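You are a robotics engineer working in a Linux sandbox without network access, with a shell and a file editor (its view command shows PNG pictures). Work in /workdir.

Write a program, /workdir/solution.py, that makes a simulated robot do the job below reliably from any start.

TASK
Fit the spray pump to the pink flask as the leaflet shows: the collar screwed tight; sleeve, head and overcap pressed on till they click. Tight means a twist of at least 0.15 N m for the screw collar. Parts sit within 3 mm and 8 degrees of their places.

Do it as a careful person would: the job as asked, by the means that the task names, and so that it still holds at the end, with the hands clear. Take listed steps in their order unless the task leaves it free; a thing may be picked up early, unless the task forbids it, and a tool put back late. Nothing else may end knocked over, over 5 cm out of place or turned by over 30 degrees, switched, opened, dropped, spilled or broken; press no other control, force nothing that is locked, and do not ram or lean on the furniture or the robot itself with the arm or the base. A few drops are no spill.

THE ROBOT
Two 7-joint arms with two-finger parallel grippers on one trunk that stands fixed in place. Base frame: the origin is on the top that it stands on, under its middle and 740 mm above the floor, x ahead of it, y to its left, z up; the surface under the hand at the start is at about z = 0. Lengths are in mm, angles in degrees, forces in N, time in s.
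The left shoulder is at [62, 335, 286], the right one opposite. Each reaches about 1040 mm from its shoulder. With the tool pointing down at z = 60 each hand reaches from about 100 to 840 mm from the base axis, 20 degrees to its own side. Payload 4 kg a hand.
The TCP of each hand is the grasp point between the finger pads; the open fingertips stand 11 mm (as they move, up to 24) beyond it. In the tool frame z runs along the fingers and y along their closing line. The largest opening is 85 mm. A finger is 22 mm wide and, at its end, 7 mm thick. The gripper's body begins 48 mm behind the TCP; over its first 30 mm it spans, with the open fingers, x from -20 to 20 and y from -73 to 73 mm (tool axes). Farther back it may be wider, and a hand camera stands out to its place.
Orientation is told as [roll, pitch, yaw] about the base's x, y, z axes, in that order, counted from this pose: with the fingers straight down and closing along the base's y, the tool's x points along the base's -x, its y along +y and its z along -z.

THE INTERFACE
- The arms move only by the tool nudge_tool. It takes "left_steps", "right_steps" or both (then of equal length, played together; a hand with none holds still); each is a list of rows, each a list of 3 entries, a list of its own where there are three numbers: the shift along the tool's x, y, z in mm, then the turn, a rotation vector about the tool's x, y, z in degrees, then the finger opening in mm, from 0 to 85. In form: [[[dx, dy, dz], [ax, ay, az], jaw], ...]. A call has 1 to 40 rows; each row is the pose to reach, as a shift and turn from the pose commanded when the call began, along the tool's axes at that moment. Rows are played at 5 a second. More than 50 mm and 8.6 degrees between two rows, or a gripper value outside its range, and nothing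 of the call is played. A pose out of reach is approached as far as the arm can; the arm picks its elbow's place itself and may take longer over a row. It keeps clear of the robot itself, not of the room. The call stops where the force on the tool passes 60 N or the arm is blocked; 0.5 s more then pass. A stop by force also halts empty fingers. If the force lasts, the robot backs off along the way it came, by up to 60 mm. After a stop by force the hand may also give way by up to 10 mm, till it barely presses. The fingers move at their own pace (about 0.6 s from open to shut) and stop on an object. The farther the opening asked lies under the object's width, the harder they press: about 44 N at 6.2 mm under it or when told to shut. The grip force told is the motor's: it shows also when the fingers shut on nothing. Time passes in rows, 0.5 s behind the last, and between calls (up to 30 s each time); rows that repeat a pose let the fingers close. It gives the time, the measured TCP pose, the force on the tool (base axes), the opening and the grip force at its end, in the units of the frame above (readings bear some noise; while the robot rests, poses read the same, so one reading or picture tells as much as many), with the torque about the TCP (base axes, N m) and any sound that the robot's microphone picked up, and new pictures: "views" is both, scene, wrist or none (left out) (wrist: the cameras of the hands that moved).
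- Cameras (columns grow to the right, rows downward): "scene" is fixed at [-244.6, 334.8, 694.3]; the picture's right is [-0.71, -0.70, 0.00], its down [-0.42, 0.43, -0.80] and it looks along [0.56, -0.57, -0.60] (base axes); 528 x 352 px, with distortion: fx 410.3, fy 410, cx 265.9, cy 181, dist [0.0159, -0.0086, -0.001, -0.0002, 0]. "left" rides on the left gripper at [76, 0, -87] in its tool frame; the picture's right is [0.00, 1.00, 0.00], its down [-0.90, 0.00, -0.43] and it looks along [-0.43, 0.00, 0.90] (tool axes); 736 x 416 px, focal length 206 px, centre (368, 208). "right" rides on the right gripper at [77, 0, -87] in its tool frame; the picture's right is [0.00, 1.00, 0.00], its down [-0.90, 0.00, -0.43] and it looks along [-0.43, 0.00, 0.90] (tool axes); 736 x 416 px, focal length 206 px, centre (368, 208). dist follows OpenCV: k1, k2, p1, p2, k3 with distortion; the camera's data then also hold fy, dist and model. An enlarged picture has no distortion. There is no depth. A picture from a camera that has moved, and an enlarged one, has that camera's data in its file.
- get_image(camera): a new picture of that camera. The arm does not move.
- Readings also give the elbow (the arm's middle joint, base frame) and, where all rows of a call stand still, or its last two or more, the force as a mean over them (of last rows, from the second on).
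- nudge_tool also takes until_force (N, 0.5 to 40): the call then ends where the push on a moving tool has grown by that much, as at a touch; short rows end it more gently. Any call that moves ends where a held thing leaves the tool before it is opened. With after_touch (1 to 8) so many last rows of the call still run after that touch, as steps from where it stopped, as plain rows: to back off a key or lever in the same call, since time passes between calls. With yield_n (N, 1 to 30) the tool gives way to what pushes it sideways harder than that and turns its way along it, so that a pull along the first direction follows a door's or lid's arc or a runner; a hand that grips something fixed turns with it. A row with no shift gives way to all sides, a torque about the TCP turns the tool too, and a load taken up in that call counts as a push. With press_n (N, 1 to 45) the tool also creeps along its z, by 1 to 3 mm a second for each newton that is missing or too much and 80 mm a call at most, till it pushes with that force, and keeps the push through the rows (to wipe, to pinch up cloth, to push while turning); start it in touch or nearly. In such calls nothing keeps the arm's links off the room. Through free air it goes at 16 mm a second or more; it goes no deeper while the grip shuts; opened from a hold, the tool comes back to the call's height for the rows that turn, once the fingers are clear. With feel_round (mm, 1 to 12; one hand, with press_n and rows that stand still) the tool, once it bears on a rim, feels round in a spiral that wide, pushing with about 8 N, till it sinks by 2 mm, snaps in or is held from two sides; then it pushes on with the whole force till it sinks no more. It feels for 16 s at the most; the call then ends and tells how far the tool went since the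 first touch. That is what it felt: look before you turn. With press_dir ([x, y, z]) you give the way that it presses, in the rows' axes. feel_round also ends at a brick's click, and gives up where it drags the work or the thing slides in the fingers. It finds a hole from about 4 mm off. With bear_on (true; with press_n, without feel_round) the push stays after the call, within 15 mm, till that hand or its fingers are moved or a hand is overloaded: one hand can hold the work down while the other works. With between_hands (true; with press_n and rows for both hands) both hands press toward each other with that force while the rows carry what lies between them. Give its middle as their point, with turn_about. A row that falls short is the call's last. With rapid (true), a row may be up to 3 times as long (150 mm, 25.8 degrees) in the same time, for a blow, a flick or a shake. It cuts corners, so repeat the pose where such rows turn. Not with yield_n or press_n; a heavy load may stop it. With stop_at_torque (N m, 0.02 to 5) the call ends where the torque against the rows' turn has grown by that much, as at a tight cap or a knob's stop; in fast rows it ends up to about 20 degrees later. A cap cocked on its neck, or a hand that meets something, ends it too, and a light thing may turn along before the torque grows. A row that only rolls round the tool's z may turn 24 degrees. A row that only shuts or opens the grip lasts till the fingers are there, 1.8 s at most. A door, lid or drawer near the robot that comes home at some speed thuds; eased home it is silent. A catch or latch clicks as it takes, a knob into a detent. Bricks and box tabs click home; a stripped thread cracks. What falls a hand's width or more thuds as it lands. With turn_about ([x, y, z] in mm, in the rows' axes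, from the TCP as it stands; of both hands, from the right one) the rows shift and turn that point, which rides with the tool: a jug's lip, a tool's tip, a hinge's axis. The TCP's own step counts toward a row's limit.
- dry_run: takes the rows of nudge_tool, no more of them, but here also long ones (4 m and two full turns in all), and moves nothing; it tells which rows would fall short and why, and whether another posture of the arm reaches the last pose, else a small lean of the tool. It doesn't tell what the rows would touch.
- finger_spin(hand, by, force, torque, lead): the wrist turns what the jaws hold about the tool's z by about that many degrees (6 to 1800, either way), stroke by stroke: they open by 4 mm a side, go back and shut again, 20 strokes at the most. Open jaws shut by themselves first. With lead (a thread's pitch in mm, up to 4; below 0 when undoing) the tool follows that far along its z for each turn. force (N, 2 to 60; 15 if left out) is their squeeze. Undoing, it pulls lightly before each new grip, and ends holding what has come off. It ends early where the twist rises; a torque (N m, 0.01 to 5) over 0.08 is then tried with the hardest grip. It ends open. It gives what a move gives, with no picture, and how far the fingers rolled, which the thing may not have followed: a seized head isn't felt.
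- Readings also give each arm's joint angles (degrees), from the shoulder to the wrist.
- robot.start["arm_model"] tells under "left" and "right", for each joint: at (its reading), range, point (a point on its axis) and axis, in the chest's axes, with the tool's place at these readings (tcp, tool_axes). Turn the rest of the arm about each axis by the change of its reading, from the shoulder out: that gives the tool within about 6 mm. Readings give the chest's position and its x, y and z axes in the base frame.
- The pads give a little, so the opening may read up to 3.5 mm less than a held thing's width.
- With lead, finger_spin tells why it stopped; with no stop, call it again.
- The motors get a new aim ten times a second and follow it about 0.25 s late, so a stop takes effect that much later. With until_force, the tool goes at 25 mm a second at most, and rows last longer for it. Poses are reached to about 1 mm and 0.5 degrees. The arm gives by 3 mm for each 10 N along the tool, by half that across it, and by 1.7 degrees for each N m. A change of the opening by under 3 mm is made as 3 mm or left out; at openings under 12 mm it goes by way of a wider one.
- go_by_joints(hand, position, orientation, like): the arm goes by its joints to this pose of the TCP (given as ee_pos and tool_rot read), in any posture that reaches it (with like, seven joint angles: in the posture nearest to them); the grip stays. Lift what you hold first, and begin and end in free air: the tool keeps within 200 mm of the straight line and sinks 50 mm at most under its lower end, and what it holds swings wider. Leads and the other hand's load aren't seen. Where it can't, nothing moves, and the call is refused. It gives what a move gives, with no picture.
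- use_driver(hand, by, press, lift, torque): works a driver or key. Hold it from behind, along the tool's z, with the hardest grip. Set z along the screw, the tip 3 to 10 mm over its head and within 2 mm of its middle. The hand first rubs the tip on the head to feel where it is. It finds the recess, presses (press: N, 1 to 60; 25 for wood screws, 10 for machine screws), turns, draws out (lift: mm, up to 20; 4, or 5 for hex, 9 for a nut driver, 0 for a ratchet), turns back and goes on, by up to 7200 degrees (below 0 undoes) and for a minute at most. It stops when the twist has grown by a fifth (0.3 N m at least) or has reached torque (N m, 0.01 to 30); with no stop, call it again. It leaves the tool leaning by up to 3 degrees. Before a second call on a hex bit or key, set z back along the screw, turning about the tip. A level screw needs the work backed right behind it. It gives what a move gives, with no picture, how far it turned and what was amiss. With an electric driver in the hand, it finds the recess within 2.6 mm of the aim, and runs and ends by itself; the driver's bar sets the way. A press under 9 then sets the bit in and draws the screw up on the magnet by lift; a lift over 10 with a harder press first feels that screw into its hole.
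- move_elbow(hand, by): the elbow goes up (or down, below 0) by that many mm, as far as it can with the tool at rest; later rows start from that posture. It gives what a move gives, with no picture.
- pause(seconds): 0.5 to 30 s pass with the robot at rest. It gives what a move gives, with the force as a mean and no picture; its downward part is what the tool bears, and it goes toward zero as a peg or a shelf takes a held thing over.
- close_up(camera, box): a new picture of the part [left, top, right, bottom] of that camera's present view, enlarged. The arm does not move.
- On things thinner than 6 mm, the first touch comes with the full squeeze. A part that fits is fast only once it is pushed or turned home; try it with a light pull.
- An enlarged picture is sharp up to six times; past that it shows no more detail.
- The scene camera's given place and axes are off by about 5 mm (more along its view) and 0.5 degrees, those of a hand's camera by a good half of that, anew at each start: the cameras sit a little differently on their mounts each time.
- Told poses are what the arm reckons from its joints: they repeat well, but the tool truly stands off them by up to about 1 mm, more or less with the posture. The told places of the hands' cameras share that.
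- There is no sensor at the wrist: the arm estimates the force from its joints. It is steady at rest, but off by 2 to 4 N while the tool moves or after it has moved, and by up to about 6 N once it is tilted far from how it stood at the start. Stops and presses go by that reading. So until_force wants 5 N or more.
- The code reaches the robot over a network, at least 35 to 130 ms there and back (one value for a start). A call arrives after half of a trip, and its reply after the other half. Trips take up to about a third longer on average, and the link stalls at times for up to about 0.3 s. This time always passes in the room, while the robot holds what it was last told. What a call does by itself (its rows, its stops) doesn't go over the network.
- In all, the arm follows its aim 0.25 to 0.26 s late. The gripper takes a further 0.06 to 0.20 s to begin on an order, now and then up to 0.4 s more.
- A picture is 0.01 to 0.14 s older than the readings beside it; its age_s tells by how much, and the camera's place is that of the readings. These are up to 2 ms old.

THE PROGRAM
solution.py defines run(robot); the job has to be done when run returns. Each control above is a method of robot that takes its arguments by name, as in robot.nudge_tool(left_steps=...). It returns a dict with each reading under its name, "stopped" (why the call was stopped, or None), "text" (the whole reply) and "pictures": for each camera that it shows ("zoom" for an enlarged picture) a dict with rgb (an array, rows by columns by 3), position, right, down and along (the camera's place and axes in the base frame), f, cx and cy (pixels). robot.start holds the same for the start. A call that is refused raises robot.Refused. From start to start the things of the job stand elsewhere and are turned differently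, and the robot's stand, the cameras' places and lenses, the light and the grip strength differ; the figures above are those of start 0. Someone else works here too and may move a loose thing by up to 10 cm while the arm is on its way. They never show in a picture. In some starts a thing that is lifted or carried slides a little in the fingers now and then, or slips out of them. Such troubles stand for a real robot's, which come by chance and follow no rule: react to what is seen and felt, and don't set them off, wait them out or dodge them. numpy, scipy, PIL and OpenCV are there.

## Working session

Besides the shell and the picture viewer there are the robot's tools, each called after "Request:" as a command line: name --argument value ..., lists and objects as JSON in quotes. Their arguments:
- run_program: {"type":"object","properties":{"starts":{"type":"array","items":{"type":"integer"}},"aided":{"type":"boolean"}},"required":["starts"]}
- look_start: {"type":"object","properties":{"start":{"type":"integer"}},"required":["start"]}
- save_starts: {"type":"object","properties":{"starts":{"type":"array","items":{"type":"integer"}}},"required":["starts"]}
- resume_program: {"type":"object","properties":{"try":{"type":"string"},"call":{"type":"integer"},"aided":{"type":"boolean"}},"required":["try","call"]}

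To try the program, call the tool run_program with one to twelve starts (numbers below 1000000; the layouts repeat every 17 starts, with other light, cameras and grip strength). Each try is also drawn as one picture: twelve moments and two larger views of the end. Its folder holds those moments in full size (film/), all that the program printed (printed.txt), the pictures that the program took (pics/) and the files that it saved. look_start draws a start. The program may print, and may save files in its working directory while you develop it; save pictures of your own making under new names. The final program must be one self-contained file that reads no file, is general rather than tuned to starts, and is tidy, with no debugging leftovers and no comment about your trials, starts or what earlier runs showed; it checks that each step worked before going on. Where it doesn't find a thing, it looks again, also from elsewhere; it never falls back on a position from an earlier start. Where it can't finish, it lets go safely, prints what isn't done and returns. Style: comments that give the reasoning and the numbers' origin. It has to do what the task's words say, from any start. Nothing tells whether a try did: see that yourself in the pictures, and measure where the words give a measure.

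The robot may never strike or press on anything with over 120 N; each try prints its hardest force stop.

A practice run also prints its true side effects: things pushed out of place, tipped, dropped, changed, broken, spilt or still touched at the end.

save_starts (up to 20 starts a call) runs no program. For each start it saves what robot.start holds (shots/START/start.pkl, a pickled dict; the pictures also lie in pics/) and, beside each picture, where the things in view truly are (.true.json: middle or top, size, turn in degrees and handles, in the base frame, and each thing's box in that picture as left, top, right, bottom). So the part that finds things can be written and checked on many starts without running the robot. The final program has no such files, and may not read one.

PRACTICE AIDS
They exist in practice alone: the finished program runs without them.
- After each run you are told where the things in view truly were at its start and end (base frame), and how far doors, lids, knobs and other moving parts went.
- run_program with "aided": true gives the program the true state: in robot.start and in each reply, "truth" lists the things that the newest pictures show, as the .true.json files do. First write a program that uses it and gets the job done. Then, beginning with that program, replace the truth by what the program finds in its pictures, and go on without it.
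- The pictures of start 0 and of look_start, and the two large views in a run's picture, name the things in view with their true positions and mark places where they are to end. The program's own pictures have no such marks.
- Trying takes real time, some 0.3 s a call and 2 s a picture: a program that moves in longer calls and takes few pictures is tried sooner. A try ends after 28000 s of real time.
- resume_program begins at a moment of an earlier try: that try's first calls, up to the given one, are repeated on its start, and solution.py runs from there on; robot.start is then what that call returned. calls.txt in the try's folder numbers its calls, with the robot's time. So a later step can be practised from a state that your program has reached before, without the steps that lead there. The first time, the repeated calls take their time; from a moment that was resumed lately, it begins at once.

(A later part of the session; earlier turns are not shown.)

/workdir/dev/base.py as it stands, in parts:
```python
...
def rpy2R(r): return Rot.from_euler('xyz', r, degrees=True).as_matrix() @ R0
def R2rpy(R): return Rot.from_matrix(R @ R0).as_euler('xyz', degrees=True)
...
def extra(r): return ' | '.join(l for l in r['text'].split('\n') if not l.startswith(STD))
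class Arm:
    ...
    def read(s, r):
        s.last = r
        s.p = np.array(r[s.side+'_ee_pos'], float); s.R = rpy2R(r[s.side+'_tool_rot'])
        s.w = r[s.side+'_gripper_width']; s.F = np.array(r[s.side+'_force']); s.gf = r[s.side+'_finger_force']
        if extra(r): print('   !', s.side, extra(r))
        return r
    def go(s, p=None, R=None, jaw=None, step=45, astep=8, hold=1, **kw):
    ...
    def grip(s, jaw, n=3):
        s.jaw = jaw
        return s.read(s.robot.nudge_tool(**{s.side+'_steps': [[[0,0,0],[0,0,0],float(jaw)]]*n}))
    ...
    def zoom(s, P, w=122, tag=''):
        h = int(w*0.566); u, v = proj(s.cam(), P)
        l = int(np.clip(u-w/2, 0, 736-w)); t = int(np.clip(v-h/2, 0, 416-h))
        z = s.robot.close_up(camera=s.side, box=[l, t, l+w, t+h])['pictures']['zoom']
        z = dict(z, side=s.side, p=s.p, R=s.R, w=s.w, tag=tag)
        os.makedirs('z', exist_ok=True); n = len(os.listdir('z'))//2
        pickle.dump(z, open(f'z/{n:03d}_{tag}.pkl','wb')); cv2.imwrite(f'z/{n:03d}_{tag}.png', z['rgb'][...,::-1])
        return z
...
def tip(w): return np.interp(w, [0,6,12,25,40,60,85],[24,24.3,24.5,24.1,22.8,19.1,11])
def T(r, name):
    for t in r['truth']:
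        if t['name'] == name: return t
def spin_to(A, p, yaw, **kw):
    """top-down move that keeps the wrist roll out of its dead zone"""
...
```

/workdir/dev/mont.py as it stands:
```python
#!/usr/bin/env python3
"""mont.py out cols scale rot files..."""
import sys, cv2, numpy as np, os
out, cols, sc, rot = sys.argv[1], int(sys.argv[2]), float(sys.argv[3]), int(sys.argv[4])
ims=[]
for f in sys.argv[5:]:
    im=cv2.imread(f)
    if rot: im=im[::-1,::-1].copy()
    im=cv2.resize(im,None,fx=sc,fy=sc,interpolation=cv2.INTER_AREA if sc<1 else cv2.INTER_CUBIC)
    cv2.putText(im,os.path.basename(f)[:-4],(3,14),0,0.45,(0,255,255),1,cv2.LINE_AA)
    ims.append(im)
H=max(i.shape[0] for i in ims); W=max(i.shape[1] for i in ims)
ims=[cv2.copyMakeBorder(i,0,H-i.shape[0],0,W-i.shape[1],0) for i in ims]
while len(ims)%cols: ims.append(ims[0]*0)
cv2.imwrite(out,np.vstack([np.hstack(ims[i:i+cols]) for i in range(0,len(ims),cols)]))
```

```bash
cd /workdir; cat runs/010_start10/printed.txt | cut -c1-250; cat runs/010_start10/calls.txt | tr '\n' ';'
```

```text
 [ 360. -288.  383.] [0. 0. 0.] [112. -29.  66.  96.  27.  96. 135.] [ 144. -514.  655.]
 [ 389. -260.  200.] [0. 0. 0.] [132. -37.  93. 117.  40.  67. 124.] [ 233. -506.  627.]
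 [ 390. -260.  201.] [25.  0. -0.] [113. -53.  83. 120.  37.  59. 135.] [ 199. -634.  542.]
 [ 390. -260.  200.] [-0.  0.  0.] [132. -36.  94. 116.  40.  67. 124.] [ 232. -502.  630.]
 [ 287. -141.  199.] [  0.  -0. -90.] [160. -12. 114. 123.  14.  52.  36.] [ 140. -344.  699.]
 [ 287. -140.   40.] [  0.  -0. -90.] [176. -46. 120. 136.  70.  42. -20.] [ 360. -339.  581.]
 [ 287. -141.  190.] [  0.  -0. -90.] [154. -33.  88. 124.  39.  63.   4.] [ 268. -421.  640.]
   ! right right hand out of reach, approached as far as the arm can: row 4 (row 4: joint 1 at its end (1 is at the shoulder); short by 31.0 mm and 5.0 degrees)
 [311. -26. 267.] [  0.   0. -65.] [176. -37.  93.  99.  38.  80.  26.] [ 310. -338.  624.]
   ! right right hand out of reach, approached as far as the arm can: row 1 (row 1: joint 1 at its end (1 is at the shoulder); short by 25.0 mm and 1.0 degrees)
 [316. -25. 257.] [  0.   1. -66.] [176. -37.  95. 100.  38.  78.  27.] [ 309. -337.  625.]
   ! right right hand out of reach, approached as far as the arm can: row 1
elbow [316. -25. 257.] [  0.   1. -66.] [175. -37.  95. 101.  38.  78.  27.] [ 309. -338.  625.]
Traceback (most recent call last):
  File "solution.py", line 73, in run
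    r = R.read(robot.go_by_joints(hand='right', position=[350,0,250], orientation=[0,0,-45], like=[48,15,0,90,0,75,90])); J(R,'joints'); print(r['time'])
               ~~~~~~~~~~~~~~~~~~^^^^^^^^^^^^^^^^^^^^^^^^^^^^^^^^^^^^^^^^^^^^^^^^^^^^^^^^^^^^^^^^^^^^^^^^^^^^^^^^^^^^^^
Refused: it found no way there; nothing moved
1 1.8 s nudge_tool;2 3.3 s nudge_tool;3 4.9 s nudge_tool;4 8.1 s nudge_tool;5 10.0 s nudge_tool;6 11.6 s nudge_tool;7 12.9 s nudge_tool;8 13.7 s nudge_tool;9 14.6 s move_elbow;
```

```bash
cd /workdir; python3 -c "
import pickle,numpy as np
for s in range(17):
    st=pickle.load(open(f'shots/{s}/start.pkl','rb')); print(s,np.round(st['left_joint angles']).astype(int),np.round(st['right_joint angles']).astype(int), st['arm_model']['left']['axis'][0][2], st['arm_model']['right']['axis'][0][2])
"
cat > dev/x1.py <<'E'
def run(robot):
    L, R = Arm(robot,'left'), Arm(robot,'right')
    def J(A, t=''): print(t, A.p.round(), R2rpy(A.R).round(), np.round(A.last[A.side+'_joint angles']), np.round(A.last[A.side+'_elbow']), A.last['time'])
    for A,sg in ((L,1),(R,-1)):
        A.go(A.p+[0,0,60])
        try:
            r = A.read(robot.go_by_joints(hand=A.side, position=[380,330*sg,420], orientation=[0,0,180], like=[0,10,0,80,0,90,0])); J(A,'joints')
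        except robot.Refused as e: print(e)
    spin_to(R, [390,-260,200], 200); J(R)
    spin_to(R, [287,-141,200], -90); J(R)
    R.go([287,-141,40]); J(R)
    R.go([287,-141,190]); J(R)
    spin_to(R, [330,70,330], -45); J(R)
    R.go([350,0,170]); J(R)
    R.go([350,0,250]); J(R)
    R.go([250,-300,250], rpy2R([0,0,-90])); J(R)
    R.go([400,-400,250], rpy2R([0,0,-90])); J(R)
    R.go([350,0,250], rpy2R([0,0,-90])); J(R)
    R.go([350,0,200], rpy2R([0,70,-90])); J(R)
    R.go([350,0,250], rpy2R([0,0,-90])); J(R)
E
cat dev/base.py dev/x1.py > solution.py
```

```text
0 [ 27  41 -18  50  11  91 140] [  39   19   76   88  -19   88 -143] -1.0 1.0
1 [  27    7   52   95   -5   81 -155] [ 44  17   0  74   0  88 136] -1.0 1.0
2 [-32  25 -72  97  24  76 135] [-33  31 -73  80  29  90 143] -1.0 1.0
3 [-13   9 -36  92   6  81 156] [  4  23 -36  86  14  75 138] -1.0 1.0
4 [ -12   26   32   79  -14   79 -135] [ 51  23   4  76  -2  80 133] -1.0 1.0
5 [ 28  42 -18  44  12  95 139] [   3   10   36   87   -6   85 -147] -1.0 1.0
6 [ 24  22 -14  65   5  94 143] [-46  34 -86  88  34  89 141] -1.0 1.0
7 [-38  29 -85  93  28  85 130] [-36  20 -74  90  19  84 141] -1.0 1.0
8 [-20  21 -41  90  14  74 157] [ -8  19 -45  87  14  80 142] -1.0 1.0
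9 [ 19  36 -22  55  13  92 143] [122 -29  76  96  28  91 133] -1.0 1.0
10 [ 30  27 -12  59   5  94 139] [112 -29  66  96  27  96 135] -1.0 1.0
11 [  3   1  -7  91   0  89 169] [ 45  18   1  74   0  89 136] -1.0 1.0
12 [ 21  37 -21  52  12  94 143] [  38   17   61   96  -15   76 -154] -1.0 1.0
13 [128 -34  77 101  33  88 126] [ 32  15 -11  88   3  78 136] -1.0 1.0
14 [   5   17   36   86  -10   80 -148] [ 49  22   3  77  -1  82 134] -1.0 1.0
15 [  33   24   66   85  -22   85 -147] [ 44  19   0  83   0  78 135] -1.0 1.0
16 [  15   15   31   89   -8   78 -163] [ 32  26  -8  63   3  91 141] -1.0 1.0
```

Request:
run_program --starts '[10,0]'

```text
start 10: the program ran to its end; ended at 44 s after 16 calls; force stops 0; side effects: none; picture: runs/011_start10/film.png
truly, at the start (base frame, mm): neck seal middle [320.0, 74.0, 5.0], turned 131.0 degrees; pump body middle [317.0, 301.0, 54.0], turned -90.0 degrees; pump spring middle [287.0, -141.0, 9.0], turned 36.0 degrees; pump piston middle [318.0, 162.0, 30.0], turned -90.0 degrees; screw collar middle [322.0, -66.0, 13.0], turned -99.0 degrees; collar sleeve middle [418.0, 17.0, 11.0], turned -93.0 degrees; spray head middle [325.0, -259.0, 7.0], turned -173.0 degrees; spray overcap middle [345.0, -388.0, 21.0], turned -139.0 degrees; square spray flask middle [350.0, 0.0, 58.0], turned -90.0 degrees; leaflet middle [623.0, -72.0, 133.0], turned -87.0 degrees; closure holder middle [363.0, -217.0, 9.0], turned -93.0 degrees; pump holder middle [317.0, 232.0, 41.0], turned -90.0 degrees
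truly, at the end (base frame, mm): neck seal middle [320.0, 74.0, 5.0], turned 131.0 degrees; pump body middle [317.0, 301.0, 54.0], turned -90.0 degrees; pump spring middle [287.0, -141.0, 9.0], turned 36.0 degrees; pump piston middle [318.0, 162.0, 30.0], turned -90.0 degrees; screw collar middle [322.0, -66.0, 13.0], turned -99.0 degrees; collar sleeve middle [418.0, 17.0, 11.0], turned -93.0 degrees; spray head middle [325.0, -259.0, 7.0], turned -173.0 degrees; spray overcap middle [345.0, -388.0, 21.0], turned -139.0 degrees; square spray flask middle [350.0, 0.0, 58.0], turned -90.0 degrees; leaflet middle [623.0, -72.0, 133.0], turned -87.0 degrees; closure holder middle [363.0, -217.0, 9.0], turned -93.0 degrees; pump holder middle [317.0, 232.0, 41.0], turned -90.0 degrees
joints [380. 330. 420.] [   0.    0. -180.] [ 4.  1.  4. 85. -0. 94.  0.] [ 66. 335. 707.] 8.9
joints [ 380. -330.  420.] [  0.   0. 180.] [16.  0. 16. 86. -0. 94.  0.] [  65. -334.  707.] 17.7
 [ 389. -260.  200.] [  -0.   -0. -160.] [ 19.  12.   9. 115.  -2.  53.  11.] [ 142. -307.  698.] 19.7
 [ 288. -141.  200.] [  0.  -0. -90.] [ 31.   7. -10. 121.   2.  52.  48.] [ 107. -309.  704.] 22.3
 [ 286. -141.   40.] [  0.  -0. -90.] [ 37.  30.  -4. 134.   8.  16.  42.] [ 230. -209.  652.] 23.9
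 [ 287. -141.  191.] [  0.  -0. -90.] [ 31.   8. -10. 122.   2.  50.  48.] [ 111. -306.  703.] 25.4
 [330.  70. 329.] [ -0.   0. -45.] [ 44.  25. -20.  71.   8.  85.  73.] [ 193. -210.  667.] 27.4
 [351.  -0. 170.] [ -0.   0. -45.] [ 35.  28. -19.  99.  10.  55.  77.] [ 222. -223.  659.] 29.0
 [350.   0. 250.] [ -0.   0. -45.] [ 34.  22. -21.  91.   8.  68.  79.] [ 194. -247.  676.] 30.2
 [ 249. -300.  250.] [  0.   0. -90.] [  8. -12.  -0. 128.   0.  64.  81.] [ -30. -349.  697.] 32.5
 [ 401. -400.  250.] [ -0.   0. -90.] [ -1.   9.  13. 108.  -2.  64. 104.] [ 129. -336.  701.] 34.4
 [350.   0. 250.] [ -0.   0. -90.] [44. 21. -6. 92.  2. 68. 40.] [ 171. -228.  679.] 37.0
 [350.  -1. 201.] [  0.  70. -90.] [-39.  79. -83. 134. -65.  -8. 152.] [ 373. -599.  370.] 40.4
 [350.   0. 250.] [  0.  -0. -90.] [44. 21. -7. 92.  3. 67. 38.] [ 172. -230.  679.] 43.8

start 0: the program ran to its end; ended at 42 s after 16 calls; force stops 0; side effects: none; picture: runs/011_start0/film.png
truly, at the start (base frame, mm): neck seal middle [237.0, 129.0, 5.0], turned 41.0 degrees; pump body middle [302.0, 201.0, 54.0], turned -82.0 degrees; pump spring middle [330.0, -210.0, 9.0], turned -87.0 degrees; pump piston middle [320.0, 64.0, 30.0], turned -82.0 degrees; screw collar middle [236.0, -340.0, 13.0], turned -33.0 degrees; collar sleeve middle [236.0, -462.0, 11.0], turned -110.0 degrees; spray head middle [201.0, 32.0, 7.0], turned -144.0 degrees; spray overcap middle [382.0, -177.0, 21.0], turned 67.0 degrees; leaflet middle [569.0, -53.0, 133.0], turned -88.0 degrees; square spray flask middle [300.0, -100.0, 58.0], turned -90.0 degrees; closure holder middle [290.0, -320.0, 9.0], turned -90.0 degrees; pump holder middle [311.0, 134.0, 41.0], turned -82.0 degrees
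truly, at the end (base frame, mm): neck seal middle [237.0, 129.0, 5.0], turned 41.0 degrees; pump body middle [302.0, 201.0, 54.0], turned -82.0 degrees; pump spring middle [330.0, -210.0, 9.0], turned -87.0 degrees; pump piston middle [320.0, 64.0, 30.0], turned -82.0 degrees; screw collar middle [236.0, -340.0, 13.0], turned -33.0 degrees; collar sleeve middle [236.0, -462.0, 11.0], turned -110.0 degrees; spray head middle [201.0, 32.0, 7.0], turned -144.0 degrees; spray overcap middle [382.0, -177.0, 21.0], turned 67.0 degrees; square spray flask middle [300.0, -100.0, 58.0], turned -90.0 degrees; leaflet middle [569.0, -53.0, 133.0], turned -88.0 degrees; pump holder middle [311.0, 134.0, 41.0], turned -82.0 degrees; closure holder middle [290.0, -320.0, 9.0], turned -90.0 degrees
joints [380. 330. 420.] [ -0.   0. 180.] [ 5.  1.  6. 85.  0. 94.  0.] [ 67. 335. 707.] 9.0
joints [ 380. -330.  420.] [   0.    0. -180.] [ 2.  1.  3. 85.  0. 94.  0.] [  67. -335.  707.] 18.1
 [ 390. -260.  199.] [   0.    0. -160.] [  8.  12.  -4. 115.   1.  53.   7.] [ 146. -323.  698.] 20.0
 [ 287. -140.  200.] [  0.   0. -90.] [ 19.   8. -23. 121.   4.  52.  46.] [ 113. -318.  703.] 22.6
 [ 289. -142.   45.] [  1.   0. -90.] [ 31.  29. -11. 134.  20.  17.  30.] [ 238. -229.  653.] 24.1
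 [ 287. -140.  185.] [ -0.  -0. -90.] [ 18.  10. -25. 122.   5.  49.  44.] [ 127. -315.  701.] 25.6
 [331.  69. 330.] [  0.   0. -45.] [ 35.  28. -36.  71.  16.  86.  67.] [ 221. -225.  660.] 27.6
 [350.  -0. 170.] [  0.   0. -45.] [ 26.  30. -33.  99.  19.  56.  69.] [ 251. -245.  651.] 29.1
 [349.   1. 250.] [  0.   0. -45.] [ 25.  24. -34.  91.  14.  69.  73.] [ 217. -264.  671.] 30.3
 [ 250. -300.  250.] [  0.  -0. -90.] [ -6. -12. -11. 128.  -2.  64.  86.] [ -33. -327.  696.] 32.7
 [ 401. -400.  250.] [ -0.   0. -90.] [-12.   9.  -0. 107.   0.  63. 102.] [ 126. -350.  701.] 34.5
 [350.   1. 249.] [ -0.   0. -90.] [ 34.  22. -21.  91.   8.  68.  34.] [ 194. -246.  676.] 37.0
 [350.  -1. 201.] [  0.  70. -90.] [-39.  75. -78. 134. -20.  -3. 106.] [ 370. -590.  402.] 39.6
 [350.   0. 250.] [  0.   0. -90.] [ 31.  23. -26.  91.  11.  68.  31.] [ 201. -253.  675.] 42.2
```

```bash
cd /workdir
grep -n close_up runs/009_start10/calls.txt | sed -n '17,21p'
python3 - <<'E'
import re
s=open('/workdir/dev/x1.py').read()
E
cat > dev/x1.py <<'E'
def run(robot):
    robot.start = robot.pause(seconds=0.5)
    L, R = Arm(robot,'left'), Arm(robot,'right')
    TT = {'pump spring':([287,-141],18),'pump piston':([318,162],44),'screw collar':([322,-66],25),'collar sleeve':([418,17],22.5),'spray head':([325,-259],14),'spray overcap':([345,-388],41)}
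    F = np.array([350.,0,108])
    def park(A):
        A.go([A.p[0],A.p[1],max(A.p[2],230)]); sg = 1 if A is L else -1
        spin_to(A, [F[0]+40,F[1]+sg*260,200], 0, jaw=85); A.go(R=rpy2R([-25*sg,0,0]), hold=2)
    def st(r, *names): return [(n[-6:], T(r,n)['centre'][:2], T(r,n)['foot_top_z'], T(r,n)['tilt'], T(r,n)['yaw']) for n in names if T(r,n)]
    def pick(A, name, dia, ztip, yaw, up=150, sq=4):
        c = TT[name][0]; Rm = rpy2R([0,0,yaw])
        A.go([A.p[0],A.p[1],max(A.p[2],200)], rpy2R([0,0,R2rpy(A.R)[2]]))
        spin_to(A, [c[0],c[1],200], yaw, jaw=dia+12)
        A.go([c[0],c[1],ztip+tip(dia)+30], Rm, hold=2); A.zoom([c[0],c[1],TT[name][1]-5], tag=name[-4:]+'_pre')
        A.go([c[0],c[1],ztip+tip(dia)], Rm, step=10, hold=2)
        A.go([c[0],c[1],ztip+tip(dia)], Rm, hold=2)
        A.grip(max(0,dia-sq), 4); print(name, 'grip', A.p, A.w, A.gf)
        A.go(A.p+[0,0,up], Rm, step=20)
    def over(A, O, name, z, yaw):
        Rm = rpy2R([0,0,yaw]); sg = 1 if A is L else -1
        A.go([A.p[0],A.p[1],max(A.p[2],z+20)]); spin_to(A, [F[0],F[1],z+20], yaw)
        A.go([F[0],F[1],z], Rm, hold=2); r = A.go([F[0],F[1],z], Rm, hold=2)
        A.zoom(A.p-[0,0,35], w=150, tag=name[-4:]+'_own'); O.zoom(A.p-[0,0,40], tag=name[-4:]+'_obs')
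    def profile(A, z0, z1, dz=1.5, fmax=40):
        A.go([F[0],F[1],z0+tip(A.w)], step=5, hold=2); A.go([F[0],F[1],z0+tip(A.w)], hold=2); out=[]
        for z in np.arange(z0,z1,-dz):
            A.read(robot.nudge_tool(**{A.side+'_steps':[[[0,0,dz],[0,0,0],A.jaw]]}))
            out.append(f'{A.p[2]-tip(A.w):.1f}:{A.F[2]:.0f}')
            if A.F[2]>fmax: break
        print('  prof', ' '.join(out), A.p, A.F)
    def done(A, O, name, *more, pic=True):
        if A.gf>5 and A.w>2: A.grip(A.w+12)
        r = A.go(A.p+[0,0,40], step=20, views='wrist'); print('  done', st(r,name,*more))
        if pic: A.zoom(F+[0,0,20], w=122, tag=name[-4:]+'_end'); O.zoom(F+[0,0,20], tag=name[-4:]+'_endo')
    park(L)
    R.go(R.p+[0,0,200], rpy2R([0,0,0]))
    R.read(robot.go_by_joints(hand='right', position=[450,-330,420], orientation=[0,0,180], like=[0,15,0,80,0,90,0]))
    pick(R, 'pump spring', 6, 10, -90)
    over(R, L, 'pump spring', 112+10+10+24.3, -90)
    profile(R, 124, 113, fmax=8)
    done(R, L, 'pump spring')
    R.go([390,-260,230])
    pick(L, 'pump piston', 4, 35, 90)
    over(L, R, 'pump piston', 112+10+19+24.2, 45)
    profile(L, 133, 110, fmax=25)
    done(L, R, 'pump piston', 'pump spring')
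    park(L)
    pick(R, 'screw collar', 27, 6, -90)
    over(R, L, 'screw collar', 140+6+24, -90)
    profile(R, 132, 100, fmax=10)
    r = R.go(views='wrist'); print(st(r,'screw collar','pump piston'))
    for k in range(3):
        r = R.read(robot.finger_spin(hand='right', by=900, force=20, torque=0.25, lead=2.5)); print(R.p, R.F, R.w, r['time'])
        r = robot.get_image(camera='right'); print(st(r,'screw collar','pump piston'))
        if 'twist' in extra(R.last): break
    done(R, L, 'screw collar', 'pump piston', 'pump body')
E
cat dev/base.py dev/x1.py > solution.py
```

```text
81:81 96.5 s close_up
120:120 134.1 s close_up
121:121 134.2 s close_up
128:128 145.9 s close_up
135:135 155.0 s close_up
```

Request:
resume_program --try "009_start10" --call 121 --aided true

```text
start 10: the program ran to its end; ended at 334 s after 117 calls; force stops 0; side effects: none; picture: runs/012_start10/film.png
truly, at the start (base frame, mm): neck seal middle [320.0, 74.0, 5.0], turned 131.0 degrees; pump body middle [317.0, 301.0, 54.0], turned -90.0 degrees; pump spring middle [287.0, -141.0, 9.0], turned 36.0 degrees; pump piston middle [318.0, 162.0, 30.0], turned -90.0 degrees; screw collar middle [322.0, -66.0, 13.0], turned -99.0 degrees; collar sleeve middle [418.0, 17.0, 11.0], turned -93.0 degrees; spray head middle [325.0, -259.0, 7.0], turned -173.0 degrees; spray overcap middle [345.0, -388.0, 21.0], turned -139.0 degrees; square spray flask middle [350.0, 0.0, 58.0], turned -90.0 degrees; leaflet middle [623.0, -72.0, 133.0], turned -87.0 degrees; closure holder middle [363.0, -217.0, 9.0], turned -93.0 degrees; pump holder middle [317.0, 232.0, 41.0], turned -90.0 degrees
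truly, at the end (base frame, mm): neck seal middle [349.0, 0.0, 105.0], turned 90.0 degrees; pump body middle [350.0, -1.0, 66.0], turned -141.0 degrees; pump piston middle [350.0, -1.0, 117.0], turned -133.0 degrees; screw collar middle [350.0, 0.0, 107.0], turned 67.0 degrees; collar sleeve middle [418.0, 17.0, 11.0], turned -93.0 degrees; spray head middle [325.0, -259.0, 7.0], turned -173.0 degrees; spray overcap middle [345.0, -388.0, 21.0], turned -139.0 degrees; square spray flask middle [350.0, 0.0, 58.0], turned -89.0 degrees; pump holder middle [317.0, 232.0, 41.0], turned -90.0 degrees; closure holder middle [363.0, -217.0, 9.0], turned -93.0 degrees; leaflet middle [623.0, -72.0, 133.0], turned -87.0 degrees
pump spring grip [ 287.1 -140.7   34.1] 6.4 37.4
  prof 122.2:2 120.9:3 119.9:3 117.4:2 116.5:1 115.2:2 113.1:2 112.8:4 [349.9  -0.1 137.1] [0.2 1.  3.6]
  done [('spring', [351.0, -1.0], [86.0, 104.0], 0, 37.0)]
pump piston grip [318.5 162.3  58.8] 4.0 34.4
  prof 131.7:2 130.2:1 129.1:2 127.6:2 126.2:4 125.1:5 124.7:6 123.5:7 122.2:7 121.7:9 121.5:12 121.3:14 121.0:16 120.7:17 120.1:21 119.6:23 [351.3  -1.3 143.8] [-0.7  3.1 22.8]
  done [('piston', [351.0, -1.0], [103.0, 131.0], 0, -134.0), ('spring', [351.0, -1.0], [85.0, 103.0], 0, 37.0)]
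screw collar grip [322.2 -65.4  30. ] 27.2 18.9
  prof 130.3:1 129.4:1 127.8:1 125.8:0 124.6:2 123.2:1 122.3:1 119.9:1 119.1:1 117.7:2 115.4:2 114.1:2 113.0:1 111.0:0 110.0:1 108.6:2 108.4:6 108.3:8 108.3:10 [350.3   0.5 132.3] [-0.3 -1.  10.5]
[('collar', [350.0, 0.0], [102.0, 127.0], 0, -104.0), ('piston', [350.0, 0.0], [103.0, 131.0], 0, -134.0)]
   ! right fingers rolled: 900.0 | strokes: 6
[350.6   0.2 129. ] [-0.3  0.8 -1.2] 40.8 321.5
[('collar', [350.0, 0.0], [95.0, 120.0], 0, 75.0), ('piston', [350.0, -1.0], [103.0, 131.0], 0, -134.0)]
   ! right fingers rolled: 2.0 | strokes: 2 | stopped: the twist at the wrist rose to the torque asked for
[350.6   0.5 128.7] [-0.2  1.2  0.9] 40.8 333.0
[('collar', [350.0, 0.0], [95.0, 120.0], 0, 67.0), ('piston', [350.0, -1.0], [103.0, 131.0], 0, -133.0)]
  done [('collar', [350.0, 0.0], [95.0, 120.0], 0, 67.0), ('piston', [350.0, -1.0], [103.0, 131.0], 0, -133.0), ('p body', [350.0, -1.0], [20.0, 112.0], 0, -141.0)]
```

```bash
cd /workdir
python3 - <<'E'
s=open('/workdir/dev/x1.py').read()
i=s.index("    park(L)\n    R.go(R.p+[0,0,200]")
s=s[:i]+'''
    pick(R, 'collar sleeve', 32, 8, -90)
    over(R, L, 'collar sleeve', 140+8+23.6, -90)
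    profile(R, 128, 95, fmax=14)
    done(R, L, 'collar sleeve', 'pump piston')
    R.grip(17); profile(R, 130, 90, fmax=45)
    done(R, L, 'collar sleeve', 'pump piston', 'screw collar')
    pick(R, 'spray head', 13, 5, -90)
    over(R, L, 'spray head', 140+5+24.4, -90)
    profile(R, 140, 110, dz=1, fmax=10)
    done(R, L, 'spray head', 'pump piston')
    R.grip(0); profile(R, 147, 90, fmax=45)
    done(R, L, 'spray head', 'pump piston', 'pump spring')
    pick(R, 'spray overcap', 37, 22, -90)
    over(R, L, 'spray overcap', 150+22+23, -90)
    profile(R, 146, 110, dz=2, fmax=12)
    done(R, L, 'spray overcap', 'pump piston')
    R.grip(10); profile(R, 162, 90, dz=2, fmax=45)
    done(R, L, 'spray overcap', 'spray head', 'pump piston', 'collar sleeve')
'''
open('/workdir/dev/x1.py','w').write(s)
E
cat dev/base.py dev/x1.py > solution.py; tail -1 runs/012_start10/calls.txt
```

```text
238 334.4 s close_up
```

Request:
resume_program --try "012_start10" --call 238 --aided true

```text
start 10: the program ran to its end; ended at 535 s after 216 calls; force stops 1, the hardest at 60 N; side effects: none; picture: runs/013_start10/film.png
truly, at the start (base frame, mm): neck seal middle [320.0, 74.0, 5.0], turned 131.0 degrees; pump body middle [317.0, 301.0, 54.0], turned -90.0 degrees; pump spring middle [287.0, -141.0, 9.0], turned 36.0 degrees; pump piston middle [318.0, 162.0, 30.0], turned -90.0 degrees; screw collar middle [322.0, -66.0, 13.0], turned -99.0 degrees; collar sleeve middle [418.0, 17.0, 11.0], turned -93.0 degrees; spray head middle [325.0, -259.0, 7.0], turned -173.0 degrees; spray overcap middle [345.0, -388.0, 21.0], turned -139.0 degrees; square spray flask middle [350.0, 0.0, 58.0], turned -90.0 degrees; leaflet middle [623.0, -72.0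, 133.0], turned -87.0 degrees; closure holder middle [363.0, -217.0, 9.0], turned -93.0 degrees; pump holder middle [317.0, 232.0, 41.0], turned -90.0 degrees
truly, at the end (base frame, mm): neck seal middle [350.0, 1.0, 105.0], turned 90.0 degrees; pump body middle [351.0, 1.0, 66.0], turned -141.0 degrees; pump spring middle [351.0, 0.0, 95.0], turned 40.0 degrees; pump piston middle [351.0, 0.0, 118.0], turned -132.0 degrees; screw collar middle [350.0, 1.0, 107.0], turned 67.0 degrees; collar sleeve middle [350.0, 1.0, 106.0], turned -104.0 degrees; spray head middle [325.0, -260.0, 7.0], turned -168.0 degrees; spray overcap middle [350.0, 1.0, 124.0], turned -141.0 degrees; square spray flask middle [350.0, 1.0, 58.0], turned -90.0 degrees; pump holder middle [317.0, 232.0, 41.0], turned -90.0 degrees; closure holder middle [365.0, -217.0, 9.0], turned -92.0 degrees; leaflet middle [623.0, -72.0, 133.0], turned -87.0 degrees
 hardest at 60 N
   ! right stops so far: 1, the hardest at 60 N
   ! right stops so far: 1, the hardest at 60 N
   ! right stops so far: 1, the hardest at 60 N
   ! right stops so far: 1, the hardest at 60 N
   ! right stops so far: 1, the hardest at 60 N
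   ! right stops so far: 1, the hardest at 60 N
   ! right stops so far: 1, the hardest at 60 N
   ! right stops so far: 1, the hardest at 60 N
   ! right stops so far: 1, the hardest at 60 N
  prof 143.7:-0 142.3:1 139.8:0 137.7:1 136.7:1 134.2:1 132.0:1 130.0:2 128.5:3 126.1:2 124.0:2 121.7:2 120.5:1 119.3:4 119.1:7 119.0:11 118.9:15 [350.9   0.8 142. ] [ 0.4  0.6 15.1]
   ! right stops so far: 1, the hardest at 60 N
   ! right stops so far: 1, the hardest at 60 N
  done [('vercap', [350.0, 0.0], [105.0, 146.0], 0, -141.0), ('piston', [350.0, 0.0], [104.0, 132.0], 0, -132.0)]
   ! right stops so far: 1, the hardest at 60 N
   ! right stops so far: 1, the hardest at 60 N
   ! right stops so far: 1, the hardest at 60 N
   ! right stops so far: 1, the hardest at 60 N
   ! right stops so far: 1, the hardest at 60 N
   ! right stops so far: 1, the hardest at 60 N
   ! right stops so far: 1, the hardest at 60 N
   ! right stops so far: 1, the hardest at 60 N
   ! right stops so far: 1, the hardest at 60 N
   ! right stops so far: 1, the hardest at 60 N
   ! right stops so far: 1, the hardest at 60 N
   ! right stops so far: 1, the hardest at 60 N
   ! right stops so far: 1, the hardest at 60 N
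   ! right stops so far: 1, the hardest at 60 N
   ! right stops so far: 1, the hardest at 60 N
   ! right stops so far: 1, the hardest at 60 N
   ! right stops so far: 1, the hardest at 60 N
   ! right heard: snap | stops so far: 1, the hardest at 60 N
   ! right stops so far: 1, the hardest at 60 N
   ! right stops so far: 1, the hardest at 60 N
   ! right stops so far: 1, the hardest at 60 N
   ! right stops so far: 1, the hardest at 60 N
   ! right stops so far: 1, the hardest at 60 N
   ! right stops so far: 1, the hardest at 60 N
  prof 160.4:-1 158.4:-0 156.2:0 153.8:1 152.8:1 150.3:1 147.6:1 146.6:1 146.4:4 146.3:8 146.2:12 146.0:16 145.9:20 145.8:24 145.1:26 145.0:30 145.0:32 145.0:35 144.9:39 144.9:43 144.9:47 [351.2   0.7 169.3] [-7.2 -8.3 47.1]
   ! right stops so far: 1, the hardest at 60 N
  done [('vercap', [350.0, 1.0], [104.0, 145.0], 0, -141.0), ('y head', [325.0, -260.0], [0.0, 14.0], 0, -168.0), ('piston', [351.0, 0.0], [104.0, 132.0], 0, -132.0), ('sleeve', [350.0, 1.0], [95.0, 117.0], 0, -104.0)]
```

```bash
cd /workdir; head -8 runs/013_start10/printed.txt | cut -c1-330; dev/mont.py pics/m.png 5 0.43 1 runs/012_start10/z/*.png runs/013_start10/z/*.png
```

```text
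collar sleeve grip [423.9  18.1  39.7] 31.6 18.8
   ! right heard: snap
  prof 127.4:2 126.0:2 124.3:3 122.6:3 121.2:2 120.0:4 118.4:3 116.9:4 116.2:5 114.0:2 112.6:2 111.3:4 111.1:5 110.8:7 110.5:9 108.8:10 107.5:10 104.1:6 104.0:9 104.0:11 103.8:15 [350.7   0.9 127.4] [-1.9 -0.4 14.6]
  done [('sleeve', [350.0, 0.0], [95.0, 117.0], 0, -104.0), ('piston', [350.0, 0.0], [103.0, 131.0], 0, -132.0)]
  prof 128.3:1 127.3:0 124.7:1 123.8:1 122.6:-0 121.2:-0 118.6:1 118.1:1 118.0:5 118.0:7 117.9:9 118.0:13 118.0:15 117.9:19 117.9:21 117.9:25 117.7:27 117.6:31 117.8:33 117.7:37 117.7:38 117.7:42 117.7:44 117.7:48 [350.3   0.4 142.1] [-7.6 -9.4 48.4]
  done [('sleeve', [350.0, 0.0], [95.0, 117.0], 0, -104.0), ('piston', [351.0, 1.0], [103.0, 131.0], 0, -132.0), ('collar', [350.0, 0.0], [95.0, 120.0], 0, 67.0)]
   ! right stops so far: 1, the hardest at 60 N | stopped in row 1 (right hand): the force on the tool passed its limit at 60 N (the readings are from after the stop); the commanded pose is now the measured one
spray head grip [ 327.6 -258.5   37.8] 10.0 0.4
```

View /workdir/pics/m.png

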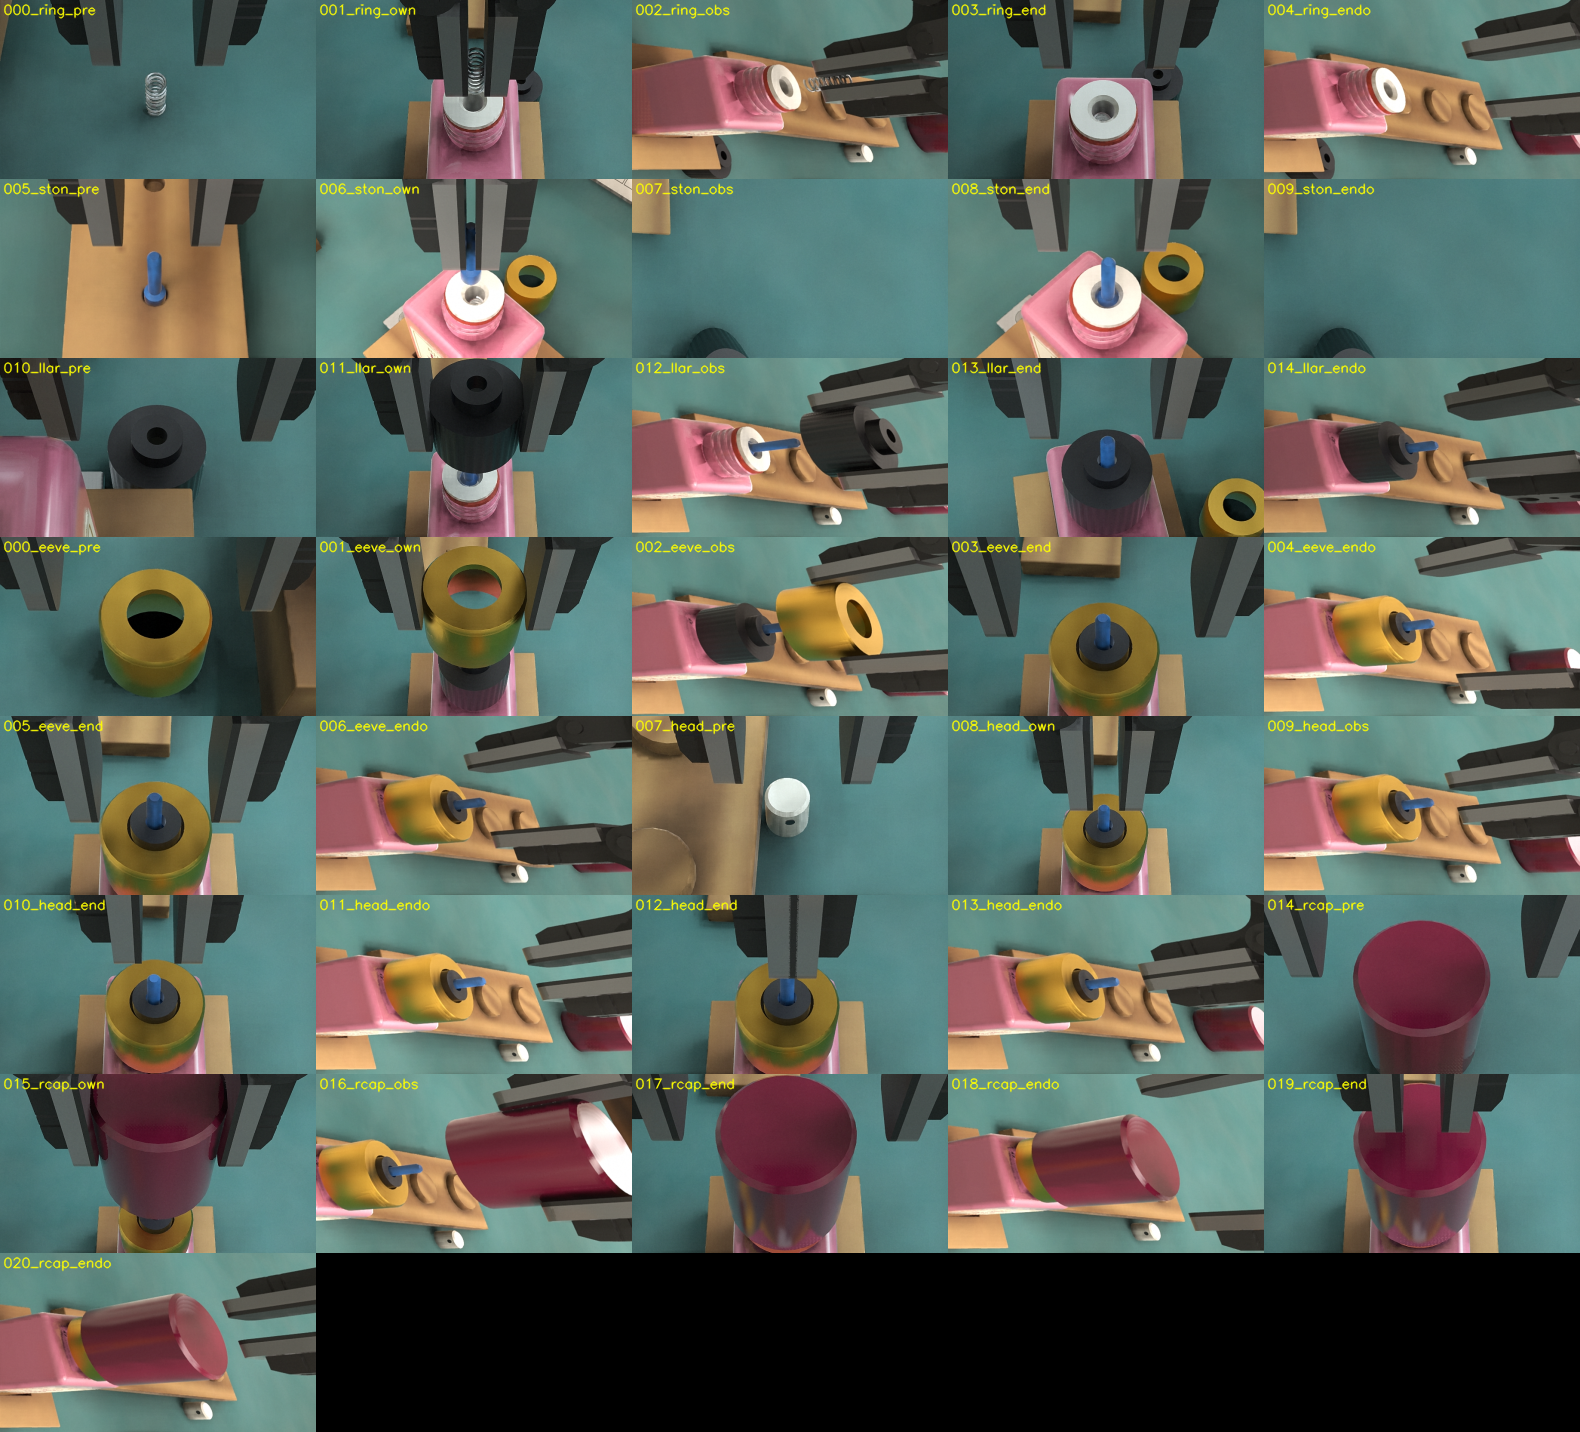

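```bash
cd /workdir
mkdir -p src; cat > src/10_solids.py <<'E'


# ---------------------------------------------------------------------------
# Solids
# ---------------------------------------------------------------------------

UP = np.array([0.0, 0.0, 1.0])


def unit(v):
    v = np.asarray(v, float)
    return v / (np.linalg.norm(v, axis=-1, keepdims=True) + 1e-12)


def turn(axis, degrees):
    """Rotation matrix about an axis."""
    return Rotation.from_rotvec(unit(axis) * degrees, degrees=True).as_matrix()


def angle(a, b):
    return float(np.degrees(np.arccos(np.clip(unit(a) @ unit(b), -1, 1))))


def heading(degrees, elevation=0.0):
    a, e = np.radians(degrees), np.radians(elevation)
    return np.array([np.cos(a) * np.cos(e), np.sin(a) * np.cos(e), np.sin(e)])


def azimuth(v):
    return float(np.degrees(np.arctan2(v[1], v[0])))


def wrap(degrees):
    return (degrees + 180.0) % 360.0 - 180.0


def swing(a, b):
    """The least rotation that takes direction a to direction b."""
    n = np.cross(a, b)
    if np.linalg.norm(n) < 1e-9:
        n = frame_about(a)[:, 0]
    return turn(n, angle(a, b))


def frame_about(z):
    """Some right-handed frame (columns) whose third axis is z."""
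    x = unit(np.cross(UP if abs(z[2]) < 0.9 else [0.0, 1.0, 0.0], z))
    return np.column_stack([x, np.cross(z, x), z])


class Box:
    """A block, given by its least and greatest corner in a frame of its own."""

    def __init__(self, low, high, origin=(0, 0, 0), axes=np.eye(3)):
        low, high = np.array(low, float), np.array(high, float)
        self.axes = axes
        self.half = np.abs(high - low) / 2
        self.centre = np.asarray(origin, float) + axes @ (low + high) / 2

    def moved(self, origin, axes):
        return Box(-self.half, self.half, origin + axes @ self.centre, axes @ self.axes)

    def corners(self):
        signs = np.array(list(itertools.product((-1, 1), repeat=3)))
        return self.centre + (signs * self.half) @ self.axes.T

    def distance(self, points):
        q = np.abs((points - self.centre) @ self.axes) - self.half
        return np.linalg.norm(np.maximum(q, 0), axis=-1) + np.minimum(q.max(-1), 0)

    def blocks(self, points, ends):
        """Which of the lines from the points to the ends pass through it."""
        o = (points - self.centre) @ self.axes
        d = (ends - points) @ self.axes + 1e-12
        t0, t1 = (-self.half - o) / d, (self.half - o) / d
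        enter, leave = np.minimum(t0, t1).max(-1), np.maximum(t0, t1).min(-1)
        return (enter < leave) & (leave > 0) & (enter < 1)


class Shape:
    """A turned solid.

    The profile is a closed line of (radius, height, weight) that runs up the
    outside and down the inside. The weight tells how plainly the ring at that
    corner shows where it is no outline.
    """

    def __init__(self, profile):
        profile = np.array(profile, float)
        self.start, self.weight = profile[:, :2], profile[:, 2]
        self.end = np.roll(self.start, -1, axis=0)
        along = unit(self.end - self.start)
        self.normal = np.column_stack([along[:, 1], -along[:, 0]])
        self.radius = self.start[:, 0].max()
        self.low, self.high = self.start[:, 1].min(), self.start[:, 1].max()
        self.middle = (self.low + self.high) / 2
        self.size = np.hypot(2 * self.radius, self.high - self.low)
        self.outer = (self.normal[:, 0] > 0.3) & (self.start[:, 0] + self.end[:, 0] > 0)


class Piece:
    """A turned solid at a place: foot is its height 0, axis points to its top."""

    def __init__(self, shape, foot, axis=UP):
        self.shape, self.foot, self.axis = shape, np.array(foot, float), unit(axis)

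    def at(self, height):
        return self.foot + height * self.axis

    @property
    def centre(self):
        return self.at(self.shape.middle)

    @property
    def tilt(self):
        return angle(self.axis, UP)

    def moved(self, origin, axes):
        return Piece(self.shape, origin + axes @ self.foot, axes @ self.axis)

    def seen_from(self, origin, axes):
        return Piece(self.shape, axes.T @ (self.foot - origin), axes.T @ self.axis)

    def rings(self, count=12):
        """Points round each corner of the profile."""
        a = np.arange(count) * 2 * np.pi / count
        ring = np.column_stack([np.cos(a), np.sin(a), 0 * a]) @ frame_about(self.axis).T
        return np.concatenate([self.at(h) + r * ring for r, h in self.shape.start if r > 0])

    def distance(self, points):
        """Distance to its outside, taken as a stack of cylinders."""
        h = (points - self.foot) @ self.axis
        r = np.sqrt(np.maximum(((points - self.foot) ** 2).sum(-1) - h * h, 0))
        best = np.full(h.shape, np.inf)
        shape = self.shape
        for (r0, h0), (r1, h1) in zip(shape.start[shape.outer], shape.end[shape.outer]):
            dr, dh = r - max(r0, r1), np.maximum(h0 - h, h - h1)
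            outside = np.hypot(np.maximum(dr, 0), np.maximum(dh, 0))
            best = np.minimum(best, outside + np.minimum(np.maximum(dr, dh), 0))
        return best

    def blocks(self, points, ends):
        """Which of the lines from the points to the ends meet its surface."""
        axes = frame_about(self.axis)
        o, d = (points - self.foot) @ axes, (ends - points) @ axes + 1e-12
        oo, od, dd = [(u[:, :2] * v[:, :2]).sum(1)[:, None] for u, v in ((o, o), (o, d), (d, d))]
        oz, dz = o[:, 2:], d[:, 2:]
        (r0, h0), (r1, h1) = self.shape.start.T, self.shape.end.T
        flat = h0 == h1
        t = (h0[flat] - oz) / dz
        r = np.sqrt(np.maximum(oo + 2 * t * od + t * t * dd, 0))
        hit = ((t > 0) & (t < 1) & ((r - r0[flat]) * (r - r1[flat]) < 0)).any(1)
        # On a cone the radius is linear in the height, which makes a quadratic in t.
        r0, h0, r1, h1 = (v[~flat & (r0 + r1 > 0)] for v in (r0, h0, r1, h1))
        slope = (r1 - r0) / (h1 - h0)
        k0, k1 = r0 + slope * (oz - h0), slope * dz
        a, b, c = dd - k1 * k1 + 1e-12, od - k0 * k1, oo - k0 * k0
        real = b * b > a * c
        root = np.sqrt(np.where(real, b * b - a * c, 0))
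        for t in ((-b - root) / a, (-b + root) / a):
            h = oz + t * dz
            hit |= (real & (t > 0) & (t < 1) & ((h - h0) * (h - h1) < 0)).any(1)
        return hit

    def edges(self, eye, spacing):
        """The edges that face the eye: points, tangents, outward directions,
        weights, and whether each is part of the outline."""
        shape, axes = self.shape, frame_about(self.axis)
        e = (eye - self.foot) @ axes
        toward, reach = np.arctan2(e[1], e[0]), np.hypot(e[0], e[1]) + 1e-9
        rows = []
        corner_normal = unit(shape.normal + np.roll(shape.normal, 1, axis=0))
        for (r, h), (nr, nh), weight in zip(shape.start, corner_normal, shape.weight):
            if r > 0:
                n = max(10, int(2 * np.pi * r / spacing))
                a = toward + (np.arange(n) + 0.5) * 2 * np.pi / n
                c, s, one = np.cos(a), np.sin(a), np.ones(n)
                rows.append(np.column_stack([r * c, r * s, h * one, -s, c, 0 * one,
                                             nr * c, nr * s, nh * one, weight * one]))
        for i in np.flatnonzero(shape.outer):
            (r0, h0), (r1, h1), (nr, nh) = shape.start[i], shape.end[i], shape.normal[i]
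            # A cone's side lines are where its surface lies edge-on to the eye.
            cos = (r0 - nh / nr * (e[2] - h0)) / reach
            n = int(np.hypot(r1 - r0, h1 - h0) / spacing)
            if abs(cos) < 1 and n:
                k, one = (np.arange(n) + 0.5) / n, np.ones(n)
                r, h = r0 + k * (r1 - r0), h0 + k * (h1 - h0)
                for a in (toward - np.arccos(cos), toward + np.arccos(cos)):
                    c, s = np.cos(a) * one, np.sin(a) * one
                    rows.append(np.column_stack([r * c, r * s, h, -nh * c, -nh * s, nr * one,
                                                 nr * c, nr * s, nh * one, 0.7 * one]))
        rows = np.concatenate(rows)
        points, tangents, outward = (rows[:, i:i + 3] @ axes.T for i in (0, 3, 6))
        points += self.foot
        lifted = points + 0.05 * outward
        keep = ~self.blocks(lifted, eye)
        lifted = lifted[keep]
        outline = ~self.blocks(lifted, 2 * lifted - eye)
        weight = np.where(outline, 1.0, rows[keep, 9])
        used = weight > 0
        return (points[keep][used], tangents[keep][used], outward[keep][used],
                weight[used], outline[used])
E
cat > src/00_head.py <<'E'
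"""Fit the spray pump to the pink flask, in the order of the leaflet."""

import itertools

import cv2
import numpy as np
from scipy.optimize import minimize
from scipy.spatial.transform import Rotation
E
cat > dev/meas.py <<'E'
import glob, pickle, sys
exec(open('/workdir/src/00_head.py').read()); exec(open('/workdir/src/10_solids.py').read())
np.set_printoptions(precision=2, suppress=True)
def load(run, n): return pickle.load(open(glob.glob(f'/workdir/runs/{run}/z/{n:03d}_*.pkl')[0],'rb'))
def cam(z, cal):
    R = np.array([z['right'], z['down'], z['along']]).T
    return z['position'] + R @ cal[:3], R @ Rotation.from_rotvec(cal[3:6], degrees=True).as_matrix()
def proj(z, cal, P):
    c, R = cam(z, cal); q = (P - c) @ R
    return q[..., :2] / q[..., 2:] * z['f'] + [z['cx'] - .5, z['cy'] - .5]
def rect(z, cal, foot, h0, h1, rr, s=16, axis=UP, gamma=0.7):
    c, R = cam(z, cal); t = unit(np.cross(axis, c - foot))
    r, h = np.meshgrid(np.arange(-rr, rr, 1/s), np.arange(h1, h0, -1/s))
    uv = proj(z, cal, foot + r[..., None]*t + h[..., None]*axis).astype('f4')
    im = cv2.remap(z['rgb'][..., ::-1], uv[..., 0], uv[..., 1], cv2.INTER_CUBIC)
    im = (255*(im/255.)**gamma).astype('u1').copy()
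    for x in range(-int(rr), int(rr)+1):
        X = int((x+rr)*s); cv2.line(im, (X, 0), (X, 14 if x % 5 == 0 else 6), (0,255,255))
    for y in range(int(h0), int(h1)+1):
        Y = int((h1-y)*s); cv2.line(im, (0, Y), (14 if y % 5 == 0 else 6, Y), (0,255,255))
        if y % 5 == 0:
            cv2.putText(im, str(y), (16, Y+4), 0, .4, (0,255,255))
            for x in range(-int(rr)//5*5, int(rr)+1, 5): cv2.circle(im, (int((x+rr)*s), Y), 1, (0,255,0), -1)
    return im
def stack(ims, cols):
    H=max(i.shape[0] for i in ims); W=max(i.shape[1] for i in ims)
    ims=[cv2.copyMakeBorder(i,0,H-i.shape[0],0,W-i.shape[1],0) for i in ims]
    while len(ims)%cols: ims.append(ims[0]*0)
    return np.vstack([np.hstack(ims[i:i+cols]) for i in range(0,len(ims),cols)])
E
cd dev; python3 -c "
from meas import *
ims=[rect(load('009_start10',n),np.zeros(6),np.array([350.,0,0]),88,122,16) for n in range(6)]
cv2.imwrite('/workdir/pics/m.png',stack(ims,3))"
```

```text
(no output)
```

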